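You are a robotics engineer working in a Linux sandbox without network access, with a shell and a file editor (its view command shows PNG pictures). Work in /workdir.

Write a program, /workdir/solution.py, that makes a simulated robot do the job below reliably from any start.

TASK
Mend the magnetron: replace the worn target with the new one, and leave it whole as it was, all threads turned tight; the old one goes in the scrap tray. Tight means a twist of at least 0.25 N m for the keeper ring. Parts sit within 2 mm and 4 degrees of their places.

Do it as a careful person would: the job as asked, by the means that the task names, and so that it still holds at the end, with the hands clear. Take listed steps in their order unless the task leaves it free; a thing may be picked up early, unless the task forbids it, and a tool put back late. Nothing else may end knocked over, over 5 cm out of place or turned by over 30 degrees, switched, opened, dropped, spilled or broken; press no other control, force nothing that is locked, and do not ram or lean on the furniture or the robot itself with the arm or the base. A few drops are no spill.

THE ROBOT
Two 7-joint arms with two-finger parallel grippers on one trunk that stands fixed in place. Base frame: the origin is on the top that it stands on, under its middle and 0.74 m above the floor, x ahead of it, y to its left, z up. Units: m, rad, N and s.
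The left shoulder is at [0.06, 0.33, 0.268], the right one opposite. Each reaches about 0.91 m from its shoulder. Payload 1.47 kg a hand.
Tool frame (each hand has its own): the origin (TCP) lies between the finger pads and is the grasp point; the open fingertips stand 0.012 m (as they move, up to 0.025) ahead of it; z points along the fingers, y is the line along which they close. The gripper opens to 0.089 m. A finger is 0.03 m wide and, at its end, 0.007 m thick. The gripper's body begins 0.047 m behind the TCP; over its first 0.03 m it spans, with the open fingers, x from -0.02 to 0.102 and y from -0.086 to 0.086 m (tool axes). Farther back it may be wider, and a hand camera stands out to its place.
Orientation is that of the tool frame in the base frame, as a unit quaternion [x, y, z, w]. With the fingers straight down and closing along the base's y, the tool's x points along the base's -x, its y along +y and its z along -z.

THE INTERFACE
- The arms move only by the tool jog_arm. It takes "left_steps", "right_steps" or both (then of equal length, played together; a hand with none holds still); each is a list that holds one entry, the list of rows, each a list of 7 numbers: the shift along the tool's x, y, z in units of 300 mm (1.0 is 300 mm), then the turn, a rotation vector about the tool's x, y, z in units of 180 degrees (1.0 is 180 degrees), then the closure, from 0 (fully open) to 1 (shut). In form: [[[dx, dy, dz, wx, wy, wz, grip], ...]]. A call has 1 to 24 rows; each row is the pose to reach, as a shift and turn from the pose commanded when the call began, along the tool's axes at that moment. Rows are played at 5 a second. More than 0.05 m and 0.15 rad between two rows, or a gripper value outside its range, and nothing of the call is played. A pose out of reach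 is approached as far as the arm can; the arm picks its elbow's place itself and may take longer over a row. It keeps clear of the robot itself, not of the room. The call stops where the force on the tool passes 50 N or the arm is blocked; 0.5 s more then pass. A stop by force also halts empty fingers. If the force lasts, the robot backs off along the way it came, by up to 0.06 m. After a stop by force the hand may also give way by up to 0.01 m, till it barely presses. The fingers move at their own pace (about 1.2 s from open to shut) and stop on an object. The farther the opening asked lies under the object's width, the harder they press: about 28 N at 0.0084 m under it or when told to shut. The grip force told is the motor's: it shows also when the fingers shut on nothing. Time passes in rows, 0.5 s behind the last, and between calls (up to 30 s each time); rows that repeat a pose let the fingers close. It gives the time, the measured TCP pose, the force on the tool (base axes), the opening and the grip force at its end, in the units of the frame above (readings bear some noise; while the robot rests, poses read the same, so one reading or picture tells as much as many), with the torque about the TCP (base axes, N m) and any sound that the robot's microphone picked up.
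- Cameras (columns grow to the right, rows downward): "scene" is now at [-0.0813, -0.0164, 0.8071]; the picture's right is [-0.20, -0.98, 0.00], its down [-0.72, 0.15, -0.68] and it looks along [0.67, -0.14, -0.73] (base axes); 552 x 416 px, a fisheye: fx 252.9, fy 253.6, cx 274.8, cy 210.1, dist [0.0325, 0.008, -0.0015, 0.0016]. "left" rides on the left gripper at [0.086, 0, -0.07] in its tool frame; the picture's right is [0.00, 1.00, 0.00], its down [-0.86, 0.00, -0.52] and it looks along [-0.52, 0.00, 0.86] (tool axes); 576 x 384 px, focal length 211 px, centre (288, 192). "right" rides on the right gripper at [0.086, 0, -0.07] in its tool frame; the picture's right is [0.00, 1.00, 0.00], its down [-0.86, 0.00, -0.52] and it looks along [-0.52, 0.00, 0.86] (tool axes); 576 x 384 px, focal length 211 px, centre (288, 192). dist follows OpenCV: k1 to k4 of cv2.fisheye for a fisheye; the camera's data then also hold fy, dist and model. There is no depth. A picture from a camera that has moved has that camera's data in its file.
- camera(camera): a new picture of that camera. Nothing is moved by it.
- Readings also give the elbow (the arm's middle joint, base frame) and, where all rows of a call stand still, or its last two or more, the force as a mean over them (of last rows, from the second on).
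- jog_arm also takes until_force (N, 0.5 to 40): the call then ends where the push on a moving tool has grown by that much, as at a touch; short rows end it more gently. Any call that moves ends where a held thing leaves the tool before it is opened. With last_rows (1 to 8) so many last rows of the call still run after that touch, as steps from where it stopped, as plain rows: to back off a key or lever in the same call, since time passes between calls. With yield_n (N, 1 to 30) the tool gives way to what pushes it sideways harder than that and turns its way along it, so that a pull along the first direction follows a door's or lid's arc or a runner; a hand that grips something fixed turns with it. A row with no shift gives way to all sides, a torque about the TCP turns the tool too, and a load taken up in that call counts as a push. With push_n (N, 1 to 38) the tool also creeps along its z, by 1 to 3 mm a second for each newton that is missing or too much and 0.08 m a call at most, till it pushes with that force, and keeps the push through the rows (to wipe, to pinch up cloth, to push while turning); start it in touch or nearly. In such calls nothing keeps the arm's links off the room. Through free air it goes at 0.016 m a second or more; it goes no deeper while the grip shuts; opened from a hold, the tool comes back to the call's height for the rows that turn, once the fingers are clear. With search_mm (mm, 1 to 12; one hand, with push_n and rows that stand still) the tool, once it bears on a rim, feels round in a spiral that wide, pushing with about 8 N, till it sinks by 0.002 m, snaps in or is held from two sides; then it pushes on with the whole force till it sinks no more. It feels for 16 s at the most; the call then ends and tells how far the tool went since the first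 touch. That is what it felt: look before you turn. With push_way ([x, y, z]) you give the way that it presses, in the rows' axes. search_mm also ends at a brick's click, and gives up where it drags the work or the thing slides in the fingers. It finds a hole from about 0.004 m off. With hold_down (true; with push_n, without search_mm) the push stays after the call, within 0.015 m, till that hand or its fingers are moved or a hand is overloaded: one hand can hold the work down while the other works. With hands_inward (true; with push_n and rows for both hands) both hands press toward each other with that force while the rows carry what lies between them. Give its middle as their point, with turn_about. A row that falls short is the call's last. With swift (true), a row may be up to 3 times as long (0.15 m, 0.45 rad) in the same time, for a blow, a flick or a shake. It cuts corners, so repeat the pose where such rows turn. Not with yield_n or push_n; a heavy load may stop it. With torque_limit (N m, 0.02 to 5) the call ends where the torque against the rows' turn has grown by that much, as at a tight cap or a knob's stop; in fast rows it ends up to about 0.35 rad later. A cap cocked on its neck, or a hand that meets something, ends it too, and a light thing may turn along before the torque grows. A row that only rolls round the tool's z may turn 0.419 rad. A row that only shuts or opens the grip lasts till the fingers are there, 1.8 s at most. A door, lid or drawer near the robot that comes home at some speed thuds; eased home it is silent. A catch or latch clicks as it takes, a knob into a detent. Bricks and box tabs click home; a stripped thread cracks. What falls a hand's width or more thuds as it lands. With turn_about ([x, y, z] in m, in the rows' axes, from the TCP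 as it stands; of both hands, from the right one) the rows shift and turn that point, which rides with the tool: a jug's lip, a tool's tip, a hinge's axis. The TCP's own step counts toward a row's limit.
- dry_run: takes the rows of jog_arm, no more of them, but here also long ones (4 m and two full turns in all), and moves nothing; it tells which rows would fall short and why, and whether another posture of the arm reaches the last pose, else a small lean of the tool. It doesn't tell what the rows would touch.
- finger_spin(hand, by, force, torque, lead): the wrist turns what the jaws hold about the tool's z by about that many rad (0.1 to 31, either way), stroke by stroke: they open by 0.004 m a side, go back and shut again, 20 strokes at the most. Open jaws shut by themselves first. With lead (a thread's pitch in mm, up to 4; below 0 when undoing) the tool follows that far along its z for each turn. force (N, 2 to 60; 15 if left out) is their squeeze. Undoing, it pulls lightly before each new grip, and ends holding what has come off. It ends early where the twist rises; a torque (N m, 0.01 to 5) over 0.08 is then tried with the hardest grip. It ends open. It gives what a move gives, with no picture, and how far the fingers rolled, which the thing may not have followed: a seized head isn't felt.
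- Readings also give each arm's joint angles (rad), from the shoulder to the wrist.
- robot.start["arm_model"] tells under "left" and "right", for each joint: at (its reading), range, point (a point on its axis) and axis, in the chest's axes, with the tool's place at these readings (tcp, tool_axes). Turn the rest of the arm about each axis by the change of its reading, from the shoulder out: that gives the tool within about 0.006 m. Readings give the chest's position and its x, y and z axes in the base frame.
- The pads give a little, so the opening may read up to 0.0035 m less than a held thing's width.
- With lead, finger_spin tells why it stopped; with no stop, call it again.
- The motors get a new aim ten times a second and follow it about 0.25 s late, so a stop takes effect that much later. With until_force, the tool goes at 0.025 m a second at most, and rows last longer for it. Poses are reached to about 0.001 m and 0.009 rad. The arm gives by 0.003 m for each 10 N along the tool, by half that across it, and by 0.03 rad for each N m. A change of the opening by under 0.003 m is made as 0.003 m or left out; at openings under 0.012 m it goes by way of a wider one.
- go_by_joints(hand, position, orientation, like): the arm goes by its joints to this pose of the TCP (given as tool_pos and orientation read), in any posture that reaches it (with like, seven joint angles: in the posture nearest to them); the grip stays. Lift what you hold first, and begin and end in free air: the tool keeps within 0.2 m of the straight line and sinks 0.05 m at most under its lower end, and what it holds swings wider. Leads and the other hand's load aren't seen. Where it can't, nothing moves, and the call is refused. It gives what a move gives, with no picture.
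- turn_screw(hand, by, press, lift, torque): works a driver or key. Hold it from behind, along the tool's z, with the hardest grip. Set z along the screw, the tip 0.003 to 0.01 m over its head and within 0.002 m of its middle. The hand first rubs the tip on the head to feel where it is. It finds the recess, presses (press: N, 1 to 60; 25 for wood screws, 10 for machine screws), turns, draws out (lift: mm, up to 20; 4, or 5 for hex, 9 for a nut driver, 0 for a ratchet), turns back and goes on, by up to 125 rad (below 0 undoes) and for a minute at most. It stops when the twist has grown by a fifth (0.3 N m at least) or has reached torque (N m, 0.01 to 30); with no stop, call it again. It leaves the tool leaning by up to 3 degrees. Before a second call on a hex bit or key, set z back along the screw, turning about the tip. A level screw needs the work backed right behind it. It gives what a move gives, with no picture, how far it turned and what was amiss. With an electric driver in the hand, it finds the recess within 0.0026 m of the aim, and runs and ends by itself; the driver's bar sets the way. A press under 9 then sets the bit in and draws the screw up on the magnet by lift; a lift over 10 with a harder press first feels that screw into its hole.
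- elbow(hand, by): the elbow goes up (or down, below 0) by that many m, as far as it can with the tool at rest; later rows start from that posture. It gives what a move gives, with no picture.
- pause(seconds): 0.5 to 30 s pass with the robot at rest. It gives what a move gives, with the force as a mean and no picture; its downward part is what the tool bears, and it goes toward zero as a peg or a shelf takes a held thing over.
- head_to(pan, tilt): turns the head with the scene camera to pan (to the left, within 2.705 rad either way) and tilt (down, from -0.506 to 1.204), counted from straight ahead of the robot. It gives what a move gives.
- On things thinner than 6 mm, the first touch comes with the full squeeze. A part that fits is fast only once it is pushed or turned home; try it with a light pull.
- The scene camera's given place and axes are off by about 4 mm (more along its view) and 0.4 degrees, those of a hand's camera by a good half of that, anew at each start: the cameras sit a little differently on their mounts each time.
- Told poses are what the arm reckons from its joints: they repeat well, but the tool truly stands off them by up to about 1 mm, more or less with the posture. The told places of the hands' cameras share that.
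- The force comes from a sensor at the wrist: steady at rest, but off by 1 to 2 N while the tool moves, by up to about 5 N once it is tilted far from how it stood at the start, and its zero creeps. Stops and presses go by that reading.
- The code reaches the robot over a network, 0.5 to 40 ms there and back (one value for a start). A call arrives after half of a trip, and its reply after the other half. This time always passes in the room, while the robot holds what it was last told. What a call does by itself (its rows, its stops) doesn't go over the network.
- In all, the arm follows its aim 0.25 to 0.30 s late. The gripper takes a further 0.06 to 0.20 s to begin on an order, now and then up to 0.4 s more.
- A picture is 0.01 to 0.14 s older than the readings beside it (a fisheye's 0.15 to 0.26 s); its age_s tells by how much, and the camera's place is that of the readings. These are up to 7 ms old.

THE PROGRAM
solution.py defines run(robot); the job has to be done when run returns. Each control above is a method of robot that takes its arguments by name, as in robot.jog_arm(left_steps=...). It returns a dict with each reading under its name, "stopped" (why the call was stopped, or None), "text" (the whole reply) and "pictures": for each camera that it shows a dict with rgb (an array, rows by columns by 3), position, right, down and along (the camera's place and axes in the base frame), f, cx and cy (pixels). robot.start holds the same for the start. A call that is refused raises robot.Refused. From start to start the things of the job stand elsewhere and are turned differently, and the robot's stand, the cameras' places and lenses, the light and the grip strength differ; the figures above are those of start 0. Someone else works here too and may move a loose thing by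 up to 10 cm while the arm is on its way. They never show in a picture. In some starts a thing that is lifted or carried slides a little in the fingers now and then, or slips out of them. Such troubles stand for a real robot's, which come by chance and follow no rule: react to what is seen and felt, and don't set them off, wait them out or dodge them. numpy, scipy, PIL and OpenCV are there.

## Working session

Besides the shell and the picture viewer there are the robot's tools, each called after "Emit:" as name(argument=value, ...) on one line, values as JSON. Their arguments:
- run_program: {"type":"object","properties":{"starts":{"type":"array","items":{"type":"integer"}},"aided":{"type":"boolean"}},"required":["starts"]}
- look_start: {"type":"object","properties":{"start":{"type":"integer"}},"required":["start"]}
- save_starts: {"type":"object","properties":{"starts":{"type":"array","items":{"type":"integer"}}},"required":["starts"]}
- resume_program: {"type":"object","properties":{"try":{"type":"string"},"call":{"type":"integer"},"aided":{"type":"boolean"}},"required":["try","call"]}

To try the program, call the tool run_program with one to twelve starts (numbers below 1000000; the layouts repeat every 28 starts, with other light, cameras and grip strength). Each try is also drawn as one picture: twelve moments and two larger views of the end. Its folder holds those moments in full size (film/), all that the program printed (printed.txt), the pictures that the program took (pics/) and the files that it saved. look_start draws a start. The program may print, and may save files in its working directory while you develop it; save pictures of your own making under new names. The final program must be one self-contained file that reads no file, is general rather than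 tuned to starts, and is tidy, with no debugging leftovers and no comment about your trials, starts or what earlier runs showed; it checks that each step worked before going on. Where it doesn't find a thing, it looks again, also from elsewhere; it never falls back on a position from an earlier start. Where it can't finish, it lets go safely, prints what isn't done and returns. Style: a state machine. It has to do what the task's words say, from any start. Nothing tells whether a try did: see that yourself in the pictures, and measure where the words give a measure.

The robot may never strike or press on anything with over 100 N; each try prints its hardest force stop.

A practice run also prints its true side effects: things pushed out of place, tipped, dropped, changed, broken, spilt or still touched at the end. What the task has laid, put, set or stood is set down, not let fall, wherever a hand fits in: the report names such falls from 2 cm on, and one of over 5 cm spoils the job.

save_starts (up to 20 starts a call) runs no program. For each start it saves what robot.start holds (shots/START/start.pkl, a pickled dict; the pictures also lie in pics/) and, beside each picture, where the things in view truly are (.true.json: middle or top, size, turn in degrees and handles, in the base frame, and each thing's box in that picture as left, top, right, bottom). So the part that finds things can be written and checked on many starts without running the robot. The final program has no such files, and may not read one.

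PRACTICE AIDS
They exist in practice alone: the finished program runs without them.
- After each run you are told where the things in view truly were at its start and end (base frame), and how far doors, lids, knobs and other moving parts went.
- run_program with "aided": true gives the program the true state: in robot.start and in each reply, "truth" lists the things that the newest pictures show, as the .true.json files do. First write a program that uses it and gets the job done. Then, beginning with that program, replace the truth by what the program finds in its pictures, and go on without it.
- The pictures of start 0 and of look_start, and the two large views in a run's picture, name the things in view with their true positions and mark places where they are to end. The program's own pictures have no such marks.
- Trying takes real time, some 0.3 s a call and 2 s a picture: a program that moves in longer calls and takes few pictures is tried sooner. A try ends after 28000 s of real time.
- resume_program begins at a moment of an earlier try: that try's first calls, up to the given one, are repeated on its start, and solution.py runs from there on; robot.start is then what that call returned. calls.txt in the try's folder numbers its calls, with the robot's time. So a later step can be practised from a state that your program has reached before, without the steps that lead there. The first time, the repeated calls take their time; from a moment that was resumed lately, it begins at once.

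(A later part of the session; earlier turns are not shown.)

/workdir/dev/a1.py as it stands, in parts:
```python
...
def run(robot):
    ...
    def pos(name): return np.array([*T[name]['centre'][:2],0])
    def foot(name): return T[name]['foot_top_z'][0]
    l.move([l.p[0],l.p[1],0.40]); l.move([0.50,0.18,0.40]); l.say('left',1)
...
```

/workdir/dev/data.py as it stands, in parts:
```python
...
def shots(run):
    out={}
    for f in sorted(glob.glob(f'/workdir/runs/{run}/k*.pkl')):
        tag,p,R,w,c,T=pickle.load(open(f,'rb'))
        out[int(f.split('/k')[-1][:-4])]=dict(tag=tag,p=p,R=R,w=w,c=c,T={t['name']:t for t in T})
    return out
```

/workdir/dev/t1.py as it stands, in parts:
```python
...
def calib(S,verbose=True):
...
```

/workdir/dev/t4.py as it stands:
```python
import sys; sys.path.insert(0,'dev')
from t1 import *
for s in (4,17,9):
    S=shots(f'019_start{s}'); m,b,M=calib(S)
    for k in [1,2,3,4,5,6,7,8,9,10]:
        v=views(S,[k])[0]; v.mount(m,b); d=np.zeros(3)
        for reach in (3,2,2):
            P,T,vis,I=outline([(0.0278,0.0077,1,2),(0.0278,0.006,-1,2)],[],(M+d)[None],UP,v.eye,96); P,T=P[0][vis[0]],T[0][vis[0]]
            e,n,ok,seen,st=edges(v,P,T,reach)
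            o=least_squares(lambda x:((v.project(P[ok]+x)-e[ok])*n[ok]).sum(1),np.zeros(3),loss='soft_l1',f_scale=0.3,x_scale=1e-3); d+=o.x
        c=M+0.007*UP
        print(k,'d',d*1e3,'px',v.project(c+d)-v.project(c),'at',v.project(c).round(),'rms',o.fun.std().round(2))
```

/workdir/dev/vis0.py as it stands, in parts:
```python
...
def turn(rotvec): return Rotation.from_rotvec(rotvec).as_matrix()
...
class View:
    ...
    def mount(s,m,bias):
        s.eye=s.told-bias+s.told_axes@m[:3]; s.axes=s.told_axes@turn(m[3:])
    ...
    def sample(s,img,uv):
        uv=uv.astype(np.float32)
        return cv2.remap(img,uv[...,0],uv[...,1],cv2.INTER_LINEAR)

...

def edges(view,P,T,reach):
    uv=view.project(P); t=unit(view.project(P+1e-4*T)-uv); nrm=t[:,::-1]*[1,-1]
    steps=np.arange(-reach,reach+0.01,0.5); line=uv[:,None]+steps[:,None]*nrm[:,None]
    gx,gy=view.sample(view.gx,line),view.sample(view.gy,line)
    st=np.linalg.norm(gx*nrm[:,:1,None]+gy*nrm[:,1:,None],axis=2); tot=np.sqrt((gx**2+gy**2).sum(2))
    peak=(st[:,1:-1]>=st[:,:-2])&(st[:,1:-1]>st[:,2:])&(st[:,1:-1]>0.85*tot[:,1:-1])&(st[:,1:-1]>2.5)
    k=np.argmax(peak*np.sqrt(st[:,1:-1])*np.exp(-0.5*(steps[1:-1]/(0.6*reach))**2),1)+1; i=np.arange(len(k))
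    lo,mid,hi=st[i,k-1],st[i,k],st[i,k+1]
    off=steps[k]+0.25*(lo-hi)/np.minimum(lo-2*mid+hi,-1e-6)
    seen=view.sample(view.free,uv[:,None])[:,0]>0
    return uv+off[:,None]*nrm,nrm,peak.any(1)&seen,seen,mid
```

```bash
cd /workdir; python - <<'E'
import re
s=open('dev/vis0.py').read()
s=s.replace("def edges(view,P,T,reach):","LUMA=[1.0]\nOPP=np.array([[1,1,1],[1,-1,0],[1,1,-2]])/np.sqrt([[3],[2],[6]])\ndef edges(view,P,T,reach):")
s=s.replace("gx,gy=view.sample(view.gx,line),view.sample(view.gy,line)","W=(OPP*[[LUMA[0]],[1],[1]]).T; gx,gy=view.sample(view.gx,line)@W,view.sample(view.gy,line)@W")
open('dev/vis0.py','w').write(s)
E
sed -i 's/^from t1 import \*/from t1 import *\nimport vis0; vis0.LUMA[0]=float(sys.argv[1])/' dev/t3.py dev/t4.py
python dev/t3.py 0.0; python dev/t3.py 0.3 | tail -21;  python dev/t4.py 0.0 | head -22
```

```text
bias [0.53 0.59 0.07] mount [ 0.37  1.16  1.85  2.38  0.48 -0.4 ] M [0.13 0.  ] dr,dz [-0. -0.] rms 0.271 680
bias [-0.13  0.73 -0.12] mount [ 0.52 -1.35  1.7   3.69  7.6  -4.81] M [-0.64  0.63] dr,dz [-0. -0.] rms 0.442 681
bias [-0.84  0.08 -0.04] mount [ -1.35  -0.05  -0.65   5.79   4.68 -14.3 ] M [ 0.41 -0.66] dr,dz [-0. -0.] rms 0.216 680
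bias [ 0.73 -0.28 -0.03] mount [ 0.96  1.14  3.17 -4.59 -7.95  4.9 ] M [-0.12 -0.01] dr,dz [-0. -0.] rms 0.277 680
bias [-0.58  0.28  0.04] mount [ 1.79  1.97 -1.89  9.88  8.26 -7.4 ] M [-0.14 -0.43] dr,dz [ 0. -0.] rms 0.349 682
bias [-0.23 -0.65 -0.1 ] mount [ 0.75 -0.04  0.5   1.33  2.05  2.88] M [ 0.19 -0.11] dr,dz [-0. -0.] rms 0.372 681
dust cover (1, 2) r 0.0278 z 0.0078 mad 0.18 n 648 of 650
dust cover (-1, 2) r 0.0278 z 0.0055 mad 0.23 n 403 of 401
dust cover (1, 1) r 0.0113 z 0.0235 mad 0.55 n 561 of 1112
ground shield (1, 2) r 0.0288 z 0.0459 mad 0.39 n 115 of 994
ground shield (1, 3) r 0.0290 z 0.0459 mad 0.43 n 93 of 434
ground shield (1, 0) r 0.0165 z 0.0450 mad 0.52 n 1426 of 1662
ground shield (1, 0) r 0.0165 z 0.0450 mad 0.52 n 1423 of 1662
ground shield (-1, 2) r 0.0293 z -0.0001 mad 0.53 n 25 of 514
keeper ring (1, 2) r 0.0235 z 0.0189 mad 0.48 n 765 of 847
keeper ring (1, 3) r 0.0239 z 0.0203 mad 0.51 n 364 of 402
keeper ring (1, 0) r 0.0136 z 0.0198 mad 0.53 n 1010 of 1344
keeper ring (-1, 2) r 0.0230 z -0.0012 mad 0.45 n 364 of 443
worn target (1, 2) r 0.0170 z 0.0114 mad 0.52 n 174 of 192
worn target (1, 3) r 0.0167 z 0.0113 mad 0.49 n 130 of 134
worn target (1, 0) r 0.0070 z 0.0124 mad 0.53 n 346 of 384
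worn target (1, 0) r 0.0118 z 0.0130 mad 0.31 n 346 of 384
new target (1, 2) r 0.0174 z 0.0094 mad 0.62 n 188 of 237
new target (1, 3) r 0.0166 z 0.0094 mad 0.47 n 142 of 149
seat (1, 2) r 0.0197 z 0.0010 mad 0.31 n 120 of 131
seat (1, 3) r 0.0206 z 0.0036 mad 0.52 n 61 of 59
seat (1, 0) r 0.0166 z 0.0032 mad 0.38 n 137 of 192
dust cover (1, 2) r 0.0278 z 0.0077 mad 0.18 n 648 of 653
dust cover (-1, 2) r 0.0277 z 0.0050 mad 0.23 n 402 of 400
dust cover (1, 1) r 0.0110 z 0.0232 mad 0.36 n 990 of 1130
ground shield (1, 2) r 0.0288 z 0.0455 mad 0.37 n 749 of 995
ground shield (1, 3) r 0.0289 z 0.0456 mad 0.53 n 372 of 435
ground shield (1, 0) r 0.0167 z 0.0447 mad 0.45 n 1498 of 1662
ground shield (1, 0) r 0.0176 z 0.0461 mad 0.61 n 1113 of 1655
ground shield (-1, 2) r 0.0295 z 0.0013 mad 0.61 n 376 of 510
keeper ring (1, 2) r 0.0235 z 0.0189 mad 0.4 n 790 of 850
keeper ring (1, 3) r 0.0237 z 0.0190 mad 0.47 n 383 of 406
keeper ring (1, 0) r 0.0137 z 0.0191 mad 0.44 n 1180 of 1344
keeper ring (-1, 2) r 0.0232 z -0.0013 mad 0.53 n 386 of 440
worn target (1, 2) r 0.0167 z 0.0116 mad 0.45 n 182 of 195
worn target (1, 3) r 0.0164 z 0.0113 mad 0.34 n 125 of 135
worn target (1, 0) r 0.0071 z 0.0128 mad 0.43 n 350 of 384
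worn target (1, 0) r 0.0113 z 0.0128 mad 0.43 n 353 of 384
new target (1, 2) r 0.0172 z 0.0101 mad 0.46 n 189 of 235
new target (1, 3) r 0.0171 z 0.0122 mad 0.5 n 149 of 149
seat (1, 2) r 0.0197 z 0.0011 mad 0.32 n 122 of 131
seat (1, 3) r 0.0203 z 0.0041 mad 0.82 n 54 of 59
seat (1, 0) r 0.0166 z 0.0023 mad 0.32 n 179 of 192
bias [-0.13  0.73 -0.12] mount [ 0.52 -1.35  1.7   3.69  7.6  -4.81] M [-0.64  0.63] dr,dz [-0. -0.] rms 0.442 681
1 d [-1.32  2.14 -4.5 ] px [ 0.93 -0.37] at [279. 196.] rms 0.14
2 d [-4.6   1.56 -4.49] px [ 1.14 -0.89] at [416. 209.] rms 0.12
3 d [ 0.03  0.35 -0.97] px [-0.04  0.19] at [286. 115.] rms 0.21
4 d [0.16 0.39 0.17] px [-0.29  0.81] at [285. 145.] rms 0.17
5 d [ 0.07  0.01 -0.29] px [-0.05 -0.11] at [286. 172.] rms 0.17
6 d [ 0.25 -0.39  0.15] px [ 0.46 -0.7 ] at [283. 124.] rms 0.2
7 d [-0.32 -0.41 -0.36] px [0.27 0.31] at [284. 201.] rms 0.19
8 d [-0.23  0.23  0.03] px [-0.37 -0.33] at [285. 148.] rms 0.13
9 d [ 0.   -0.03 -0.11] px [-0.  -0.1] at [284. 137.] rms 0.18
10 d [ 0.22 -0.7   0.83] px [-0.36  0.04] at [286. 231.] rms 0.34
bias [-0.58  0.28  0.04] mount [ 1.79  1.97 -1.89  9.88  8.26 -7.4 ] M [-0.14 -0.43] dr,dz [ 0. -0.] rms 0.349 682
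1 d [ 0.57  1.55 -4.04] px [ 0.14 -0.5 ] at [246. 195.] rms 0.23
2 d [-3.27  1.91 -6.05] px [ 0.35 -1.23] at [380. 207.] rms 0.13
3 d [-0.07  0.11 -0.51] px [0.09 0.01] at [285. 114.] rms 0.16
4 d [-0.26 -0.38  0.28] px [ 0.47 -0.54] at [283. 139.] rms 0.16
5 d [ 0.11 -0.04  0.5 ] px [-0.16  0.45] at [282. 170.] rms 0.23
6 d [-0.03  0.06  0.15] px [-0.09  0.16] at [284. 120.] rms 0.21
7 d [-0.02 -0.06 -0.59] px [ 0.08 -0.4 ] at [282. 198.] rms 0.15
8 d [-0.12 -0.1  -0.31] px [-0.17 -0.  ] at [282. 148.] rms 0.14
9 d [ 0.02 -0.01  0.28] px [-0.04  0.1 ] at [283. 132.] rms 0.2
10 d [-0.24 -0.5   1.17] px [0.36 0.59] at [283. 224.] rms 0.4
```

```bash
cd /workdir; cat > dev/t5.py <<'E'
import sys; sys.path.insert(0,'dev')
import t1,vis0; from t1 import *
vis0.LUMA[0]=0
al=np.array([-0.517,0,0.856]); al/=np.linalg.norm(al); A0=np.stack([[0,1,0],np.cross(al,[0,1,0]),al],1)
orig=t1.views
for wp,wr in ((0,0),(1,0),(0,1),(1,1),(0.5,0.5)):
    def vv(S,ks):
        V=orig(S,ks)
        for v in V:
            v.told=v.told*(1-wp)+wp*(v.tcp+v.tool@[0.0857,0,-0.0705])
            v.told_axes=turn(wr*Rotation.from_matrix(v.tool@A0@v.told_axes.T).as_rotvec())@v.told_axes
        return V
    t1.views=vv; print(wp,wr)
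    for s in (1,4,9,12,17,19): calib(shots(f'019_start{s}'))
E
python dev/t5.py | cut -c1-140
```

```text
0 0
bias [0.53 0.59 0.07] mount [ 0.37  1.16  1.85  2.38  0.48 -0.4 ] M [0.13 0.  ] dr,dz [-0. -0.] rms 0.271 680
bias [-0.13  0.73 -0.12] mount [ 0.52 -1.35  1.7   3.69  7.6  -4.81] M [-0.64  0.63] dr,dz [-0. -0.] rms 0.442 681
bias [-0.84  0.08 -0.04] mount [ -1.35  -0.05  -0.65   5.79   4.68 -14.3 ] M [ 0.41 -0.66] dr,dz [-0. -0.] rms 0.216 680
bias [ 0.73 -0.28 -0.03] mount [ 0.96  1.14  3.17 -4.59 -7.95  4.9 ] M [-0.12 -0.01] dr,dz [-0. -0.] rms 0.277 680
bias [-0.58  0.28  0.04] mount [ 1.79  1.97 -1.89  9.88  8.26 -7.4 ] M [-0.14 -0.43] dr,dz [ 0. -0.] rms 0.349 682
bias [-0.23 -0.65 -0.1 ] mount [ 0.75 -0.04  0.5   1.33  2.05  2.88] M [ 0.19 -0.11] dr,dz [-0. -0.] rms 0.372 681
1 0
bias [-0. -0.  0.] mount [ 0.86  1.29  1.77  4.56 -3.46 -0.91] M [ 0.11 -0.04] dr,dz [0. 0.] rms 0.256 681
bias [ 0.  0. -0.] mount [ 0.52 -0.88  1.79  6.47  8.76 -6.15] M [-0.61  0.64] dr,dz [-0. -0.] rms 0.376 680
bias [-0.  0.  0.] mount [-0.28 -1.02 -0.88 -1.66 -4.38 -0.48] M [ 0.23 -0.7 ] dr,dz [0. 0.] rms 0.334 679
bias [-0.  0. -0.] mount [ 0.26  1.16  3.2  -5.04 -1.33 -0.48] M [-0.08 -0.01] dr,dz [-0. -0.] rms 0.291 681
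bias [ 0. -0.  0.] mount [ 2.42  0.77 -1.73  2.34  3.12 -5.18] M [-0.14 -0.43] dr,dz [0. 0.] rms 0.318 682
bias [ 0. -0.  0.] mount [ 0.29 -0.07  0.58  0.32  3.49 10.06] M [ 0.18 -0.05] dr,dz [-0. -0.] rms 0.38 680
0 1
bias [0.53 0.59 0.07] mount [-0.24  0.52  1.78 -2.86  5.79 -2.75] M [ 0.33 -0.14] dr,dz [-0. -0.] rms 0.331 681
bias [-0.13  0.73 -0.12] mount [ 0.68 -1.76  1.57  0.22  4.63  0.7 ] M [-0.36  0.64] dr,dz [-0. -0.] rms 0.464 679
bias [-0.84  0.08 -0.04] mount [ -1.85  -0.3   -0.6    4.45   7.24 -11.4 ] M [ 0.43 -0.71] dr,dz [-0. -0.] rms 0.29 679
bias [ 0.73 -0.28 -0.03] mount [  1.31   1.09   3.22  -5.45 -10.86   4.51] M [ 0.   -0.06] dr,dz [-0. -0.] rms 0.357 680
bias [-0.58  0.28  0.04] mount [ 0.99  1.79 -1.82  8.37 14.35 -8.05] M [-0.25 -0.36] dr,dz [-0. -0.] rms 0.32 681
bias [-0.23 -0.65 -0.1 ] mount [ 0.93 -0.41  0.37 -1.84 -0.22  5.58] M [ 0.05 -0.2 ] dr,dz [-0. -0.] rms 0.377 681
1 1
bias [-0. -0.  0.] mount [ 0.29  0.65  1.71 -0.55  1.75 -3.44] M [ 0.32 -0.19] dr,dz [0. 0.] rms 0.291 681
bias [ 0.  0. -0.] mount [ 0.67 -1.33  1.65  2.82  5.92 -1.13] M [-0.33  0.63] dr,dz [-0. -0.] rms 0.375 681
bias [-0.  0.  0.] mount [-0.79 -1.25 -0.82 -2.82 -1.79  2.49] M [ 0.24 -0.74] dr,dz [0. 0.] rms 0.369 680
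bias [-0.  0. -0.] mount [ 0.53  1.09  3.23 -5.89 -3.53 -1.54] M [ 0.05 -0.08] dr,dz [-0. -0.] rms 0.304 681
bias [ 0. -0.  0.] mount [ 1.65  0.6  -1.67  0.86  8.87 -4.84] M [-0.29 -0.32] dr,dz [-0. -0.] rms 0.314 682
bias [ 0. -0.  0.] mount [ 0.48 -0.5   0.49 -3.24  1.55 12.53] M [ 0.   -0.15] dr,dz [-0. -0.] rms 0.318 680
0.5 0.5
bias [0.26 0.3  0.03] mount [ 0.37  0.93  1.78  1.11  0.88 -1.89] M [ 0.22 -0.1 ] dr,dz [0. 0.] rms 0.263 680
bias [-0.06  0.36 -0.06] mount [ 0.61 -1.37  1.67  3.04  6.67 -2.98] M [-0.48  0.63] dr,dz [-0. -0.] rms 0.402 681
bias [-0.42  0.04 -0.02] mount [-1.04 -0.63 -0.73  1.69  1.06 -5.51] M [ 0.32 -0.7 ] dr,dz [0. 0.] rms 0.257 680
bias [ 0.36 -0.14 -0.02] mount [ 0.76  1.11  3.2  -5.24 -5.83  1.65] M [-0.03 -0.05] dr,dz [-0. -0.] rms 0.288 681
bias [-0.29  0.14  0.02] mount [ 1.66  1.31 -1.76  5.49  9.06 -6.33] M [-0.22 -0.39] dr,dz [-0. -0.] rms 0.262 682
bias [-0.11 -0.32 -0.05] mount [ 0.64 -0.29  0.51 -1.1   1.63  7.76] M [ 0.1  -0.13] dr,dz [-0. -0.] rms 0.317 681
```

```bash
cd /workdir; cat > dev/p1.py <<'E'
"""Replaces the worn target of a magnetron, working with the right hand and its camera.

Cover, shield and keeper ring come off, the worn target goes into the scrap tray, the new one
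into the seat, and the three parts go back on. Every part is a body of revolution, so it is found
by fitting its circles to the edges in the pictures. Units are m, rad and N, in the base frame.
"""
from dataclasses import dataclass, field
from functools import cached_property

import cv2
import numpy as np
from scipy.optimize import least_squares
from scipy.spatial.transform import Rotation

UP = np.array([0.0, 0.0, 1.0])

# ------------------------------------------------------------------------------------ the kit

BOARD = 0.008                       # height of the board that the kit stands on
PLATE_HALF, PLATE_TOP = 0.060, 0.018
TRAY_HALF, TRAY_FLOOR, TRAY_RIM = (0.055, 0.050), 0.012, 0.036
THREAD_PITCH = 0.0015


@dataclass(frozen=True)
class Part:
    """A round part. Heights count from its foot."""
    name: str
    radius: float
    height: float
    rims: tuple         # heights of the upper and the lower outer edge
    marks: tuple        # further circles: radius, height and face (1 upper, -1 lower)
    colours: tuple      # of the upper and the lower face
    fitted: float       # height of its foot above the table when it sits on the magnetron
    width: float = 0.0  # across the place where it is gripped
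    bite: float = 0.0   # height of the fingertips when it is gripped


COVER = Part("dust cover", 0.0278, 0.025, (0.0078, 0.0056), ((0.011, 0.0235, 1),),
             ("red", "red"), 0.082, 0.022, 0.012)
SHIELD = Part("ground shield", 0.0289, 0.046, (0.0455, 0.0003), ((0.0167, 0.0448, 1),),
              ("steel", "steel"), 0.042, 0.058, 0.022)
RING = Part("keeper ring", 0.0236, 0.020, (0.019, 0.0), ((0.0138, 0.0193, 1),),
            ("gold", "gold"), 0.060, 0.047, 0.003)
WORN = Part("worn target", 0.0165, 0.013, (0.012, 0.0003), ((0.0071, 0.013, 1), (0.0112, 0.013, 1)),
            ("gold", "copper"), 0.064, 0.033, 0.005)
NEW = Part("new target", 0.0165, 0.013, (0.012, 0.0003), (),
           ("gold", "copper"), 0.064, 0.033, 0.005)
SEAT = Part("target seat", 0.0196, 0.008, (0.0075, 0.0), ((0.0167, 0.006, 1),),
            ("copper", "copper"), 0.060)

# ----------------------------------------------------------------------------------- geometry


def unit(v):
    return v / np.maximum(np.linalg.norm(v, axis=-1, keepdims=True), 1e-12)


def rotation(rotvec):
    return Rotation.from_rotvec(rotvec).as_matrix()


def across(axis):
    """Two unit vectors square to the axis and to each other."""
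    first = unit(np.cross([0.0, 1.0, 0.0] if abs(axis[1]) < 0.9 else UP, axis))
    return np.array([first, np.cross(axis, first)])


def spokes(axis, count):
    angles = np.arange(count) * 2 * np.pi / count
    return np.stack([np.cos(angles), np.sin(angles)], 1) @ across(axis)


def leaning_axes(*degrees):
    """Directions all round the vertical at each of these angles from it."""
    return [np.cos(a) * UP + np.sin(a) * spoke for a in np.radians(degrees)
            for spoke in spokes(UP, 1 + int(15 * np.sin(a)))]


def grid(*ranges):
    return np.stack(np.meshgrid(*ranges, indexing="ij"), -1).reshape(-1, len(ranges))


def steps(middle, span, step):
    return middle + step * np.arange(-round(span / step), round(span / step) + 1)


def tip_length(opening):
    """How far the fingertips, which swing on 55 mm links, stand ahead of the TCP."""
    return np.sqrt(0.055 ** 2 - (opening / 2 - 0.009) ** 2) - 0.030


@dataclass
class Pose:
    """Where a part is: its middle, its axis from foot to top, and how well the pictures agree."""
    middle: np.ndarray
    axis: np.ndarray = field(default_factory=UP.copy)
    quality: float = 0.0

    @property
    def tilt(self):
        return np.degrees(np.arccos(np.clip(self.axis[2], -1, 1)))


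# ------------------------------------------------------------------------------------- vision

HUES = {"red": (340, 372), "copper": (8, 34), "gold": (34, 72)}
OPPONENT = np.array([[1, 1, 1], [1, -1, 0], [1, 1, -2]]) / np.sqrt([[3], [2], [6]])


class View:
    """A picture of the hand camera. The mount is its place in the tool frame and a small turn."""

    def __init__(self, picture, tcp, tool, opening, mount):
        self.rgb, self.focal = picture["rgb"], picture["f"]
        self.centre = np.array([picture["cx"], picture["cy"]]) - 0.5
        told = np.array([picture["right"], picture["down"], picture["along"]]).T
        self.told = Rotation.from_matrix(told).as_matrix()
        self.tcp, self.tool, self.opening = tcp, tool, opening
        self.set_mount(mount)
        self.masks = {}

    def set_mount(self, mount):
        self.eye = self.tcp + self.tool @ mount[:3]
        self.axes = self.told @ rotation(mount[3:])

    def project(self, points):
        local = (points - self.eye) @ self.axes
        return self.centre + self.focal * local[..., :2] / np.maximum(local[..., 2:], 1e-3)

    @staticmethod
    def sample(image, pixels):
        """The image's values at an array of pixels that has two leading dimensions."""
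        pixels = pixels.astype(np.float32)
        return np.concatenate([cv2.remap(image, pixels[i:i + 30000], None, cv2.INTER_LINEAR)
                               for i in range(0, len(pixels), 30000)])

    @cached_property
    def clear(self):
        """1 where the hand doesn't hide the scene."""
        mask = np.ones(self.rgb.shape[:2], np.float32)
        mask[int(0.9 * len(mask)):] = 0
        tip = tip_length(self.opening) + 0.002
        for side in (-1, 1):
            corners = np.array([[x, side * (self.opening / 2 + y), z] for x in (-0.016, 0.016)
                                for y, z in ((0, tip), (0.012, tip), (0, -0.047), (0.05, -0.047))])
            pixels = np.round(self.project(self.tcp + corners @ self.tool.T)).astype(np.int32)
            cv2.fillConvexPoly(mask, cv2.convexHull(pixels), 0)
        return mask

    @cached_property
    def gradients(self):
        """Along columns and rows, each of the brightness and of two colour differences."""
        image = cv2.transform(16 * np.sqrt(self.rgb.astype(np.float32) + 10), OPPONENT)
        image = cv2.GaussianBlur(image, (0, 0), 0.6)
        return [cv2.Scharr(image, -1, dx, 1 - dx, scale=1 / 32) for dx in (1, 0)]

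    @cached_property
    def grain(self):
        """The direction of the edges, as a doubled angle, whatever their contrast."""
        gx, gy = self.gradients
        tensor = np.dstack([(gx * gx - gy * gy).sum(2), (2 * gx * gy).sum(2)])
        strength = (gx * gx + gy * gy).sum(2)
        return cv2.GaussianBlur(tensor * (self.clear / (strength + 30))[..., None], (0, 0), 1.0)

    def mask(self, colour):
        if colour not in self.masks:
            smooth = cv2.GaussianBlur(self.rgb, (3, 3), 0).astype(np.float32) / 255
            hue, saturation, _ = cv2.split(cv2.cvtColor(smooth, cv2.COLOR_RGB2HSV))
            if colour == "steel":
                found = saturation < 0.4
            else:
                low, high = HUES[colour]
                found = ((hue - low) % 360 < high - low) & (saturation > 0.25)
            self.masks[colour] = found * self.clear
        return self.masks[colour]


def outline(part, view, middles, axis, count, upper_only):
    """For each middle: points on the part's edges, the edges' normals in the picture, and
    which of the points face the camera."""
    radial = spokes(axis, count)
    feet = middles - axis * part.height / 2
    pieces = []
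    circles = [(part.radius, part.rims[0], 1, True), (part.radius, part.rims[1], -1, True)]
    for radius, z, face, outer in circles + [(*mark, False) for mark in part.marks]:
        points = feet[:, None] + z * axis + radius * radial
        sight = view.eye - points
        visible = face * (sight @ axis) > 0
        if outer:
            wall = (sight * radial).sum(-1) > 0
            visible = visible ^ wall if part.rims[0] - part.rims[1] < 0.005 else visible | wall
        if not (upper_only and z < 0.003):
            pieces.append((points, np.cross(axis, radial), visible))
    sight = view.eye - feet
    level = sight - np.outer(sight @ axis, axis)
    cosine = np.minimum(part.radius / np.linalg.norm(level, axis=1, keepdims=True), 1)
    heights = np.arange(part.rims[0] - 0.003, max(part.rims[1], 0.005 * upper_only), -0.003)
    for side in (-1, 1):
        graze = cosine * unit(level) + side * np.sqrt(1 - cosine ** 2) * np.cross(axis, unit(level))
        points = (feet + part.radius * graze)[:, None] + heights[:, None] * axis
        pieces.append((points, np.tile(axis, (len(heights), 1)),
                       np.tile(cosine < 0.6, (1, len(heights)))))
    points, tangents, visible = zip(*pieces)
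    points = np.concatenate(points, 1)
    pixels = view.project(points)
    along = unit(view.project(points + 1e-4 * np.concatenate(tangents)) - pixels)
    visible = np.concatenate(visible, 1) & (view.sample(view.clear, pixels) > 0.99)
    return points, pixels, along[..., ::-1] * [1, -1], visible


def colouring(part, view, middles, axis):
    """For each middle: the share of the side facing the camera that has the part's colour."""
    sight = unit(view.eye - middles)
    ring = 0.87 * part.radius * spokes(axis, 8)
    shares = []
    for z, colour in zip(part.rims, part.colours):
        pixels = view.project(middles[:, None] + (z - part.height / 2) * axis + ring)
        shares.append(view.sample(view.mask(colour), pixels).sum(1)
                      / np.maximum(view.sample(view.clear, pixels).sum(1), 2))
    wall = view.sample(view.mask(part.colours[1]), view.project(middles[:, None]))[:, 0]
    return np.where(sight @ axis > 0.3, shares[0], np.where(sight @ axis < -0.3, shares[1], wall))


def agreement(part, view, middles, axis, upper_only=False):
    """For each middle: how well the picture's edges and colours go with the part being there."""
    colour = colouring(part, view, middles, axis)
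    score = np.zeros(len(middles))
    likely = np.flatnonzero(colour > 0.4)
    for some in np.split(likely, range(4000, len(likely), 4000)) if len(likely) else ():
        _, pixels, normals, visible = outline(part, view, middles[some], axis, 24, upper_only)
        grain, nx, ny = view.sample(view.grain, pixels), normals[..., 0], normals[..., 1]
        aligned = grain[..., 0] * (nx * nx - ny * ny) + grain[..., 1] * 2 * nx * ny
        score[some] = (aligned * visible).sum(1) / np.maximum(visible.sum(1), 20)
    return score * colour


def find_edges(part, view, pose, reach, upper_only):
    """Looks for an edge within reach (pixels) of each outline point. Returns the points that
    have one, with their edges and normals, and the number of points looked at."""
    points, pixels, normals, visible = (
        a[0] for a in outline(part, view, pose.middle[None], pose.axis, 64, upper_only))
    offsets = np.arange(-reach, reach + 0.1, 0.5)
    lines = pixels[:, None] + offsets[:, None] * normals[:, None]
    weights = [1.0 if part.colours[0] == "steel" else 0.4, 1.0, 1.0]
    gx, gy = (view.sample(g, lines) * weights for g in view.gradients)
    slope = np.linalg.norm(gx * normals[:, :1, None] + gy * normals[:, 1:, None], axis=2)
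    whole = np.sqrt((gx * gx + gy * gy).sum(2))
    before, here, after = slope[:, :-2], slope[:, 1:-1], slope[:, 2:]
    peaks = (here >= before) & (here > after) & (here > 0.85 * whole[:, 1:-1]) & (here > 2.0)
    merit = peaks * np.sqrt(here) * np.exp(-1.4 * (offsets[1:-1] / reach) ** 2)
    best = np.arange(len(merit)), merit.argmax(1)
    bend = np.minimum(before[best] - 2 * here[best] + after[best], -1e-6)
    offset = offsets[1:-1][best[1]] + 0.25 * (before[best] - after[best]) / bend
    found = visible & peaks.any(1)
    return points[found], (pixels + offset[:, None] * normals)[found], normals[found], visible.sum()


def misses(views, edges, shift):
    """The distances in pixels between the shifted outline points and their edges."""
    return np.concatenate([((view.project(shift(points)) - pixels) * normals).sum(1)
                           for view, (points, pixels, normals, _) in zip(views, edges)])


def refine(part, views, pose, upper_only=False, level=False):
    """Fits the outline to the edges. A level part keeps its height and its axis."""
    slack = np.array([0.01, 0.01] + ([1e-5, 1e-4, 1e-4] if level else [0.01, 0.3, 0.3]))
    for reach in (5, 3, 2, 2):
        edges = [find_edges(part, view, pose, reach, upper_only) for view in views]
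        tangents = across(pose.axis)

        def residuals(x):
            move, turn = (x * slack)[:3], rotation((x * slack)[3:] @ tangents)
            shifted = misses(views, edges, lambda p: (p - pose.middle) @ turn.T + pose.middle + move)
            return np.concatenate([shifted, x])

        result = least_squares(residuals, np.zeros(5), loss="cauchy", f_scale=reach / 4, max_nfev=8)
        change = result.x * slack
        pose = Pose(pose.middle + change[:3], rotation(change[3:] @ tangents) @ pose.axis)
    close = (np.abs(result.fun[:-5]) < 0.8).sum() / max(sum(e[3] for e in edges), 40 * len(views))
    colour = np.mean([colouring(part, view, pose.middle[None], pose.axis) for view in views])
    pose.quality = close * min(1.0, colour / 0.75)
    return pose


def match(part, views, middles, axes, upper_only=False, level=False):
    """The pose that agrees best with the views, from a search over these middles and axes."""
    trials = []
    for axis in axes:
        score = sum(agreement(part, view, middles, axis, upper_only) for view in views)
        trials.append((score.max(), Pose(middles[score.argmax()], axis)))
    trials.sort(key=lambda trial: -trial[0])
    return max((refine(part, views, pose, upper_only, level) for _, pose in trials[:5]),
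               key=lambda pose: pose.quality)


def candidates(part, view, middles, count=3):
    """The most likely places of the part among these middles, from a single view."""
    score = agreement(part, view, middles, UP)
    found = []
    while len(found) < count and score.max() > 0.1:
        best = middles[score.argmax()]
        found.append(Pose(best, quality=score.max()))
        score[np.linalg.norm(middles[:, :2] - best[:2], axis=1) < 0.025] = 0
    return found


def calibrate(views, mount, pose):
    """Fits the camera's mount and the fitted cover's place to views from several sides."""
    slack = np.array([0.003] * 3 + [0.005] * 3 + [0.01] * 2)
    x = np.zeros(8)
    for _ in range(3):
        near = grid(steps(0, 0.008, 0.001), steps(0, 0.008, 0.001), [0]) + pose.middle
        poses = [match(COVER, [view], near, [UP], True, True) for view in views]
        edges = [find_edges(COVER, view, own, 2, True) for view, own in zip(views, poses)]
        edges = [(e[0] - own.middle + pose.middle, *e[1:]) for e, own in zip(edges, poses)]

        def residuals(x):
            for view in views:
                view.set_mount(mount + (x * slack)[:6])
            return np.concatenate([misses(views, edges, lambda p: p + [*(x * slack)[6:], 0]), 2 * x])

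        result = least_squares(residuals, x, loss="soft_l1", f_scale=0.5)
        x = result.x
    error = np.median(np.abs(residuals(x)))
    return mount + (x * slack)[:6], Pose(pose.middle + [*(x * slack)[6:], 0]), error
E
cat > dev/t6.py <<'E'
import sys,time; sys.path.insert(0,'dev')
from p1 import *; from data import *
np.set_printoptions(precision=1,suppress=True,linewidth=170,floatmode='fixed')
P={p.name:p for p in (COVER,SHIELD,RING,WORN,NEW)}
def V(s,m): return View(s['c'],s['p'],s['R'],s['w'],m)
def cal(S):
    s=S[1]; m=np.r_[s['R'].T@(s['c']['position']-s['p']),0,0,0]
    t=time.time(); c=candidates(COVER,V(s,m),grid(np.arange(0.2,0.9,0.003),np.arange(-0.42,0.06,0.003),[0.0945]))
    m2,pose,err=calibrate([V(S[k],m) for k in range(1,10)],m,c[0])
    print('cover cands',[(x.middle[:2]*1e3,round(x.quality,2)) for x in c],'mount',(m2-m)*1e3,'M',pose.middle*1e3,'err %.2f'%err,'%.1fs'%(time.time()-t))
    return m2,pose
if __name__=='__main__':
  for st in (1,4,9,12,17,19):
    S=shots(f'019_start{st}'); m,pose=cal(S)
    for k in (1,2):
        t=time.time(); c=candidates(NEW,V(S[k],m),grid(np.arange(0.2,0.9,0.003),np.arange(-0.42,0.06,0.003),[0.0145]))
        print('   new',S[k]['T']['new target']['centre'],[(x.middle[:2]*1e3,round(float(x.quality),2)) for x in c],'%.1fs'%(time.time()-t))
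E
python dev/t6.py 2>&1 | sed 's/array//g; s/np.float64//g'
```

```text
cover cands [(([ 512.0, -189.0]), (0.6))] mount [-1.2  1.1  0.9  3.3 -1.7 -1.4] M [ 510.1 -190.0   94.5] err 0.23 0.7s
   new [0.561, -0.293, 0.014] [(([ 560.0, -294.0]), 0.8), (([ 794.0, -258.0]), 0.37), (([ 755.0, -156.0]), 0.33)] 0.1s
   new [0.561, -0.293, 0.014] [(([ 563.0, -297.0]), 0.63), (([ 788.0, -258.0]), 0.36), (([ 719.0, -234.0]), 0.35)] 0.1s
cover cands [(([ 512.0, -186.0]), (0.61)), (([677.0,  42.0]), (0.36))] mount [ 0.7  0.6  2.3  3.0  3.5 -0.5] M [ 509.3 -189.3   94.5] err 0.34 0.7s
   new [0.697, -0.284, 0.015] [(([ 695.0, -285.0]), 0.71), (([ 623.0, -135.0]), 0.33), (([626.0, -63.0]), 0.32)] 0.1s
   new [0.697, -0.284, 0.015] [(([ 698.0, -282.0]), 0.71), (([ 698.0, -135.0]), 0.31), (([ 617.0, -132.0]), 0.28)] 0.1s
cover cands [(([ 560.0, -189.0]), (0.64))] mount [ 0.2 -1.8 -0.6  3.9  0.1 -7.1] M [ 560.3 -190.6   94.5] err 0.35 0.7s
   new [0.583, -0.287, 0.015] [(([ 584.0, -288.0]), 0.81), (([ 686.0, -330.0]), 0.36), (([ 764.0, -345.0]), 0.3)] 0.1s
   new [0.583, -0.287, 0.015] [(([ 758.0, -345.0]), 0.32), (([ 677.0, -330.0]), 0.28), (([ 692.0, -270.0]), 0.22)] 0.1s
cover cands [(([ 509.0, -192.0]), (0.62)), (([638.0,  57.0]), (0.18))] mount [-2.9  1.2  1.8 -3.1 -2.8 -1.1] M [ 509.9 -189.9   94.5] err 0.24 0.7s
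   new [0.671, -0.299, 0.012] [(([ 671.0, -300.0]), 0.75), (([ 713.0, -195.0]), 0.36), (([ 644.0, -150.0]), 0.32)] 0.1s
   new [0.671, -0.299, 0.012] [(([ 671.0, -300.0]), 0.82), (([ 704.0, -195.0]), 0.4), (([ 635.0, -150.0]), 0.27)] 0.1s
cover cands [(([ 563.0, -189.0]), (0.61)), (([680.0,  54.0]), (0.34))] mount [ 0.1  1.7 -2.0  3.7  5.1 -4.4] M [ 559.8 -190.4   94.5] err 0.28 0.6s
   new [0.557, -0.094, 0.015] [(([557.0, -96.0]), 0.56), (([ 758.0, -303.0]), 0.37), (([ 692.0, -282.0]), 0.34)] 0.1s
   new [0.557, -0.094, 0.015] [(([557.0, -96.0]), 0.74), (([ 752.0, -303.0]), 0.33), (([ 683.0, -279.0]), 0.32)] 0.1s
cover cands [(([ 512.0, -189.0]), (0.65)), (([590.0,  48.0]), (0.23))] mount [-1.2  0.2  1.2 -0.3  2.6  4.5] M [ 510.2 -189.9   94.5] err 0.31 0.6s
   new [0.756, -0.158, 0.015] [(([ 755.0, -162.0]), 0.68), (([ 638.0, -330.0]), 0.38), (([ 644.0, -258.0]), 0.3)] 0.1s
   new [0.756, -0.158, 0.015] [(([ 755.0, -162.0]), 0.77), (([ 713.0, -336.0]), 0.29), (([ 632.0, -330.0]), 0.26)] 0.1s
```

```bash
cd /workdir; cat > dev/t7.py <<'E'
import sys,time; sys.path.insert(0,'dev')
from t6 import *
def near(c,s,st,zs): return grid(steps(c[0],s,st),steps(c[1],s,st),zs)
out={}
for st in (1,4,9,12,17,19):
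    S=shots(f'019_start{st}'); m,pose=cal(S); M=np.array(S[1]['T']['dust cover']['centre']); dM=pose.middle-M; dM[2]=0
    for k,s in S.items():
        kind,_,name=s['tag'].partition(' ')
        if name not in P or name not in s['T']: continue
        part=P[name]; T=s['T'][name]; c=np.array(T['centre']); t=time.time(); onM=np.linalg.norm(c[:2]-M[:2])<0.004
        if kind in ('top','after'):
            ks=[k]+([k+1] if kind=='top' and T['tilt']<5 or kind=='top' and st==1 else [])
            p=match(part,[V(S[j],m) for j in ks],near(c+0.0007,0.01,0.002,[c[2]]),[UP],onM)
            out.setdefault((kind,name,onM),[]).append(f"{st}:{(p.middle-c-dM)*1e3} t{p.tilt:.0f}/{T['tilt']} q{p.quality:.2f}")
        if kind=='pre' and s['w']>0.02:
            v=V(s,m); g=s['p']+grid(steps(0,0.006,0.0015),[0],steps(s['p'][2]-c[2]+0.0007,0.006,0.0015))@s['R'].T
            axes=[rotation(a*s['R'][:,1])@UP for a in np.radians(np.arange(-36,37,6))]
            p=match(part,[v],g,axes)
            out.setdefault(('held',name,0),[]).append(f"{st}:{(p.middle-c-dM)*1e3} y{(s['R'].T@(p.middle-s['p']))[1]*1e3:.1f} t{p.tilt:.0f}/{T['tilt']} q{p.quality:.2f}")
            if k>30:
                below={NEW:SEAT,RING:NEW,SHIELD:RING,COVER:SHIELD}[part]; Mn=np.array(s['T']['magnetron']['centre'])
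                p=match(below,[v],near(M+0.0007,0.01,0.002,[below.fitted+below.height/2]),[UP],True,True)
                out.setdefault(('below',below.name,0),[]).append(f"{st}:{(p.middle-Mn-dM)[:2]*1e3} q{p.quality:.2f}")
for key in sorted(out): print(key,' | '.join(out[key]).replace('[ ','[').replace('  ',' '))
E
python dev/t7.py 2>&1 | grep -v "^cover c"
```

```text
('after', 'dust cover', np.False_) 1:[-0.5 0.2 -1.0] t1/0 q0.82 | 4:[0.3 -0.1 -0.9] t0/0 q0.80 | 9:[0.4 0.7 -1.2] t1/0 q0.81 | 12:[0.8 1.0 -0.5] t1/0 q0.80 | 17:[0.2 0.5 -0.7] t1/0 q0.82 | 19:[-0.2 0.8 -2.1] t1/0 q0.80
('after', 'dust cover', np.True_) 1:[0.2 0.2 -0.9] t0/0 q0.88 | 9:[0.2 0.5 -1.6] t1/0 q0.91 | 12:[-0.0 0.2 -0.5] t1/0 q0.82 | 17:[0.3 0.8 -0.8] t1/0 q0.79
('after', 'ground shield', np.False_) 1:[0.2 -1.6 1.7] t1/0 q0.77 | 4:[0.5 -0.5 0.1] t2/0 q0.68 | 9:[-0.5 -2.5 2.3] t2/0 q0.75 | 12:[0.4 -2.4 1.8] t3/0 q0.73 | 17:[-0.1 -4.5 4.2] t3/0 q0.75 | 19:[-0.9 -2.0 1.7] t3/0 q0.80
('after', 'ground shield', np.True_) 1:[-0.2 -0.4 -0.1] t0/0 q0.79 | 9:[-0.4 -1.0 -0.5] t0/0 q0.88 | 12:[0.5 -0.4 0.4] t0/0 q0.79 | 17:[0.6 -0.4 0.0] t1/0 q0.81
('after', 'keeper ring', np.False_) 1:[-0.1 0.0 -0.1] t1/0 q0.98 | 4:[0.7 0.5 -0.3] t1/0 q0.95 | 9:[-0.2 0.3 -0.3] t1/0 q0.97 | 12:[0.4 0.3 -0.2] t1/0 q0.96 | 17:[0.8 -0.0 0.1] t1/0 q0.89
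('after', 'keeper ring', np.True_) 1:[0.5 -1.0 1.3] t3/0 q0.85 | 9:[0.1 -0.6 0.6] t2/0 q0.88 | 12:[-0.2 -0.2 0.8] t1/0 q0.86 | 17:[0.2 -0.4 0.6] t2/0 q0.87
('after', 'new target', np.True_) 1:[-0.1 -1.0 1.1] t1/0 q0.79 | 9:[0.2 -1.4 0.5] t0/0 q0.78 | 12:[0.5 0.7 -0.7] t1/0 q0.84 | 17:[0.5 -0.5 0.3] t0/0 q0.85
('after', 'worn target', np.False_) 1:[0.3 1.2 -2.3] t1/0 q0.95 | 9:[-0.1 0.3 -1.1] t7/6 q0.96 | 12:[-0.2 0.3 -0.8] t1/0 q0.94 | 17:[0.6 1.0 -2.8] t1/0 q0.96
('below', 'ground shield', 0) 1:[0.1 -0.2] q0.85 | 9:[-0.2 0.1] q0.96 | 12:[0.4 -0.2] q0.78 | 17:[0.4 -0.5] q0.88
('below', 'keeper ring', 0) 1:[-0.3 -0.4] q0.91 | 9:[-0.5 -0.3] q0.85 | 12:[-0.3 -0.0] q0.83 | 17:[0.4 0.0] q0.80
('below', 'new target', 0) 1:[0.1 -1.1] q0.68 | 9:[-0.4 -0.3] q0.81 | 12:[-0.0 -0.6] q0.66 | 17:[0.8 -0.4] q0.74
('below', 'target seat', 0) 1:[-0.4 -1.1] q0.78 | 9:[-0.9 -0.1] q0.52 | 12:[-0.4 0.0] q0.80 | 17:[0.4 -1.1] q0.66
('held', 'dust cover', 0) 1:[0.1 1.0 -1.7] y0.3 t1/0 q0.78 | 1:[-0.3 0.9 -1.3] y0.1 t1/0 q0.86 | 4:[0.8 1.4 -1.7] y-0.0 t2/1 q0.78 | 9:[0.0 0.6 -1.5] y0.3 t1/0 q0.79 | 9:[-0.5 0.5 -1.5] y0.2 t1/0 q0.85 | 12:[-0.5 1.1 -0.9] y0.2 t1/0 q0.82 | 12:[-0.2 1.8 -1.0] y0.2 t1/0 q0.82 | 17:[0.1 1.7 -1.5] y0.0 t1/0 q0.80 | 17:[-0.2 1.8 -0.8] y0.0 t1/0 q0.84 | 19:[-0.3 1.9 -1.9] y-0.3 t1/0 q0.81
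('held', 'ground shield', 0) 1:[-0.7 -0.9 0.5] y0.5 t0/0 q0.88 | 1:[0.1 -0.4 -0.1] y0.3 t1/1 q0.87 | 4:[0.1 0.0 0.8] y0.2 t0/0 q0.84 | 9:[-0.6 -0.0 0.3] y0.7 t0/1 q0.79 | 9:[-0.0 -0.3 0.2] y0.3 t0/0 q0.88 | 12:[0.1 -0.1 0.1] y0.3 t1/1 q0.83 | 12:[0.4 0.3 0.9] y0.2 t0/0 q0.85 | 17:[-0.1 -0.2 0.3] y0.2 t0/0 q0.84 | 17:[0.4 0.3 0.6] y-0.1 t0/0 q0.87 | 19:[-0.4 0.5 0.0] y0.1 t1/0 q0.71
('held', 'keeper ring', 0) 1:[0.3 0.1 0.5] y0.2 t1/0 q0.98 | 1:[-0.3 -0.4 0.4] y0.1 t1/0 q0.92 | 4:[0.3 -0.2 0.2] y-0.1 t1/0 q0.90 | 9:[0.1 -0.5 -0.4] y0.4 t0/0 q0.97 | 9:[0.3 -0.3 0.5] y0.2 t1/1 q0.96 | 12:[0.2 -0.3 0.7] y0.4 t1/0 q0.99 | 12:[-0.2 0.0 1.0] y0.0 t1/0 q0.97 | 17:[0.3 0.3 0.3] y0.1 t1/1 q0.93 | 17:[0.5 0.5 0.8] y-0.0 t1/0 q0.92
('held', 'new target', 0) 1:[-0.7 1.2 -1.0] y0.2 t30/28 q0.90 | 9:[-0.3 1.5 -1.7] y0.4 t3/0 q0.99 | 12:[-0.5 1.1 0.6] y0.1 t18/20 q0.96 | 17:[0.2 1.8 -1.4] y-0.1 t3/1 q0.96
('held', 'worn target', 0) 1:[0.1 0.9 -0.3] y0.4 t2/0 q0.95 | 9:[-0.1 0.4 -0.6] y0.3 t2/1 q0.96 | 12:[-0.6 1.3 -0.3] y0.4 t2/0 q0.95 | 17:[0.2 1.1 -1.6] y-0.1 t2/0 q0.98
('top', 'dust cover', np.False_) 1:[-0.2 -0.2 -0.2] t0/0 q0.88 | 9:[0.2 0.4 -1.0] t0/0 q0.86 | 12:[0.6 0.6 -0.1] t1/0 q0.88 | 17:[0.4 -0.0 0.3] t1/0 q0.93
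('top', 'dust cover', np.True_) 1:[-0.0 0.3 -1.0] t1/0 q0.89 | 4:[0.1 0.0 -0.7] t0/0 q0.91 | 9:[-0.2 0.2 -0.7] t1/0 q0.86 | 12:[-0.2 -0.0 -0.5] t0/0 q0.93 | 17:[-0.1 -0.1 -0.3] t0/0 q0.87 | 19:[0.1 0.0 -0.7] t0/0 q0.90
('top', 'ground shield', np.False_) 1:[-0.5 -1.0 0.7] t2/0 q0.73 | 9:[-0.6 -0.4 -0.4] t0/0 q0.85 | 12:[-0.2 -0.3 0.7] t1/0 q0.74 | 17:[0.4 -0.4 0.7] t0/0 q0.79
('top', 'ground shield', np.True_) 1:[0.1 -0.1 -0.1] t0/0 q0.86 | 4:[0.4 0.4 0.6] t0/0 q0.89 | 9:[-0.3 0.3 -0.3] t1/0 q0.81 | 12:[-0.1 0.1 0.4] t0/0 q0.87 | 17:[0.1 0.1 -0.1] t0/0 q0.91 | 19:[-0.3 -0.3 0.3] t0/0 q0.73
('top', 'keeper ring', np.False_) 1:[0.1 0.2 -0.1] t1/0 q0.88 | 9:[-0.4 0.3 0.2] t0/0 q0.80 | 12:[0.1 0.3 -0.0] t1/0 q0.86 | 17:[0.6 0.2 0.4] t0/0 q0.82
('top', 'keeper ring', np.True_) 1:[0.0 -0.2 0.1] t0/0 q0.86 | 4:[0.3 0.2 0.6] t0/0 q0.88 | 9:[0.1 0.2 -0.0] t0/0 q0.86 | 12:[0.2 -0.1 0.4] t0/0 q0.92 | 17:[0.0 -0.1 -0.1] t0/0 q0.87 | 19:[-0.2 -0.3 0.9] t2/0 q0.81
('top', 'new target', np.False_) 1:[-0.5 -0.3 0.2] t28/29 q0.76 | 9:[-0.5 0.4 -1.3] t2/0 q0.84 | 12:[0.5 -1.1 0.3] t6/20 q1.00 | 17:[0.3 0.7 -1.8] t3/0 q0.94
('top', 'worn target', np.True_) 1:[0.0 0.1 -0.6] t1/0 q0.93 | 4:[0.1 0.7 -0.6] t1/0 q0.93 | 9:[-0.3 -0.1 -0.7] t1/0 q0.91 | 12:[0.6 -0.0 0.2] t1/0 q0.74 | 17:[0.4 0.1 -0.3] t1/0 q0.94
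```

```bash
cd /workdir; cat > dev/t8.py <<'E'
import sys,time; sys.path.insert(0,'dev')
from t6 import *
from dataclasses import replace
D={}
for st in (1,4,9,12,17,19):
    S=shots(f'019_start{st}'); m,pose=cal(S); M=np.array(S[1]['T']['dust cover']['centre']); dM=pose.middle-M; dM[2]=0
    for k,s in S.items():
        kind,_,name=s['tag'].partition(' ')
        if name not in P or name not in s['T'] or s['T'][name]['tilt']>1 or s['w']<0.02: continue
        T=s['T'][name]; c=np.array(T['centre']); onM=np.linalg.norm(c[:2]-M[:2])<0.004 and kind!='pre'
        if kind=='hover' and onM: continue
        c[2]=(np.mean(T['foot_top_z'])+c[2])/2 if kind in('pre','hover') else min([0.008,0.012,P[name].fitted],key=lambda z:abs(z-T['foot_top_z'][0]))+P[name].height/2
        D.setdefault(name,[]).append((V(s,m),c+dM,onM,kind))
for name,L in D.items():
    part=P[name]
    for it in range(2):
        obs=[]
        for v,c,onM,kind in L:
            if onM and part.radius<0.02: continue
            p=refine(part,[v],Pose(c),onM,False); pts,px,n,_=find_edges(part,v,p,2,onM)
            q=pts-p.middle; z=q@p.axis; rad=q-np.outer(z,p.axis); r=np.linalg.norm(rad,axis=1); z=z+part.height/2
            circ=[(part.radius,part.rims[0]),(part.radius,part.rims[1])]+[mk[:2] for mk in part.marks]
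            idx=np.full(len(z),-1)
            for i,(a,b) in enumerate(circ): idx[(abs(r-a)<1e-5)&(abs(z-b)<1e-5)]=i
            rad[:,2]=0; obs.append((v,c+unit(rad)*r[:,None]+np.outer(z-part.height/2,UP),unit(rad),idx,px,n))
        nc=len(circ)
        def res(x):
            dr=np.r_[x[0],x[0],x[1:nc-1],x[0]]; dz=np.r_[x[nc-1:2*nc-1],0]; off=x[2*nc-1:].reshape(-1,3)
            return np.concatenate([((v.project(p+o+u*dr[i][:,None]+np.outer(dz[i],UP))-px)*n).sum(1) for (v,p,u,i,px,n),o in zip(obs,off)]+[off.ravel()/0.0004,x[:2*nc-1]/0.002])
        o=least_squares(res,np.zeros(2*nc-1+3*len(obs)),loss='soft_l1',f_scale=0.5,x_scale=1e-3,max_nfev=12); x=o.x
        part=replace(part,radius=part.radius+x[0],rims=(part.rims[0]+x[nc-1],part.rims[1]+x[nc]),marks=tuple((a+x[1+i],b+x[nc+1+i],f) for i,(a,b,f) in enumerate(part.marks)))
    print(name,len(obs),'%.4f'%part.radius,np.round(part.rims,4).tolist(),np.round(part.marks,4).tolist(),'mad %.2f'%np.median(abs(o.fun)))
E
python dev/t8.py 2>&1 | grep -v "^cover c"
```

```text
dust cover 45 0.0277 [0.0083, 0.0063] [[0.011, 0.0235, 1.0]] mad 0.17
ground shield 46 0.0290 [0.0455, 0.0001] [[0.0168, 0.0448, 1.0]] mad 0.23
keeper ring 43 0.0237 [0.0191, 0.0005] [[0.0137, 0.0195, 1.0]] mad 0.22
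worn target 11 0.0165 [0.0123, 0.0012] [[0.0071, 0.013, 1.0], [0.0114, 0.0132, 1.0]] mad 0.15
new target 6 0.0164 [0.012, 0.0008] [] mad 0.23
```

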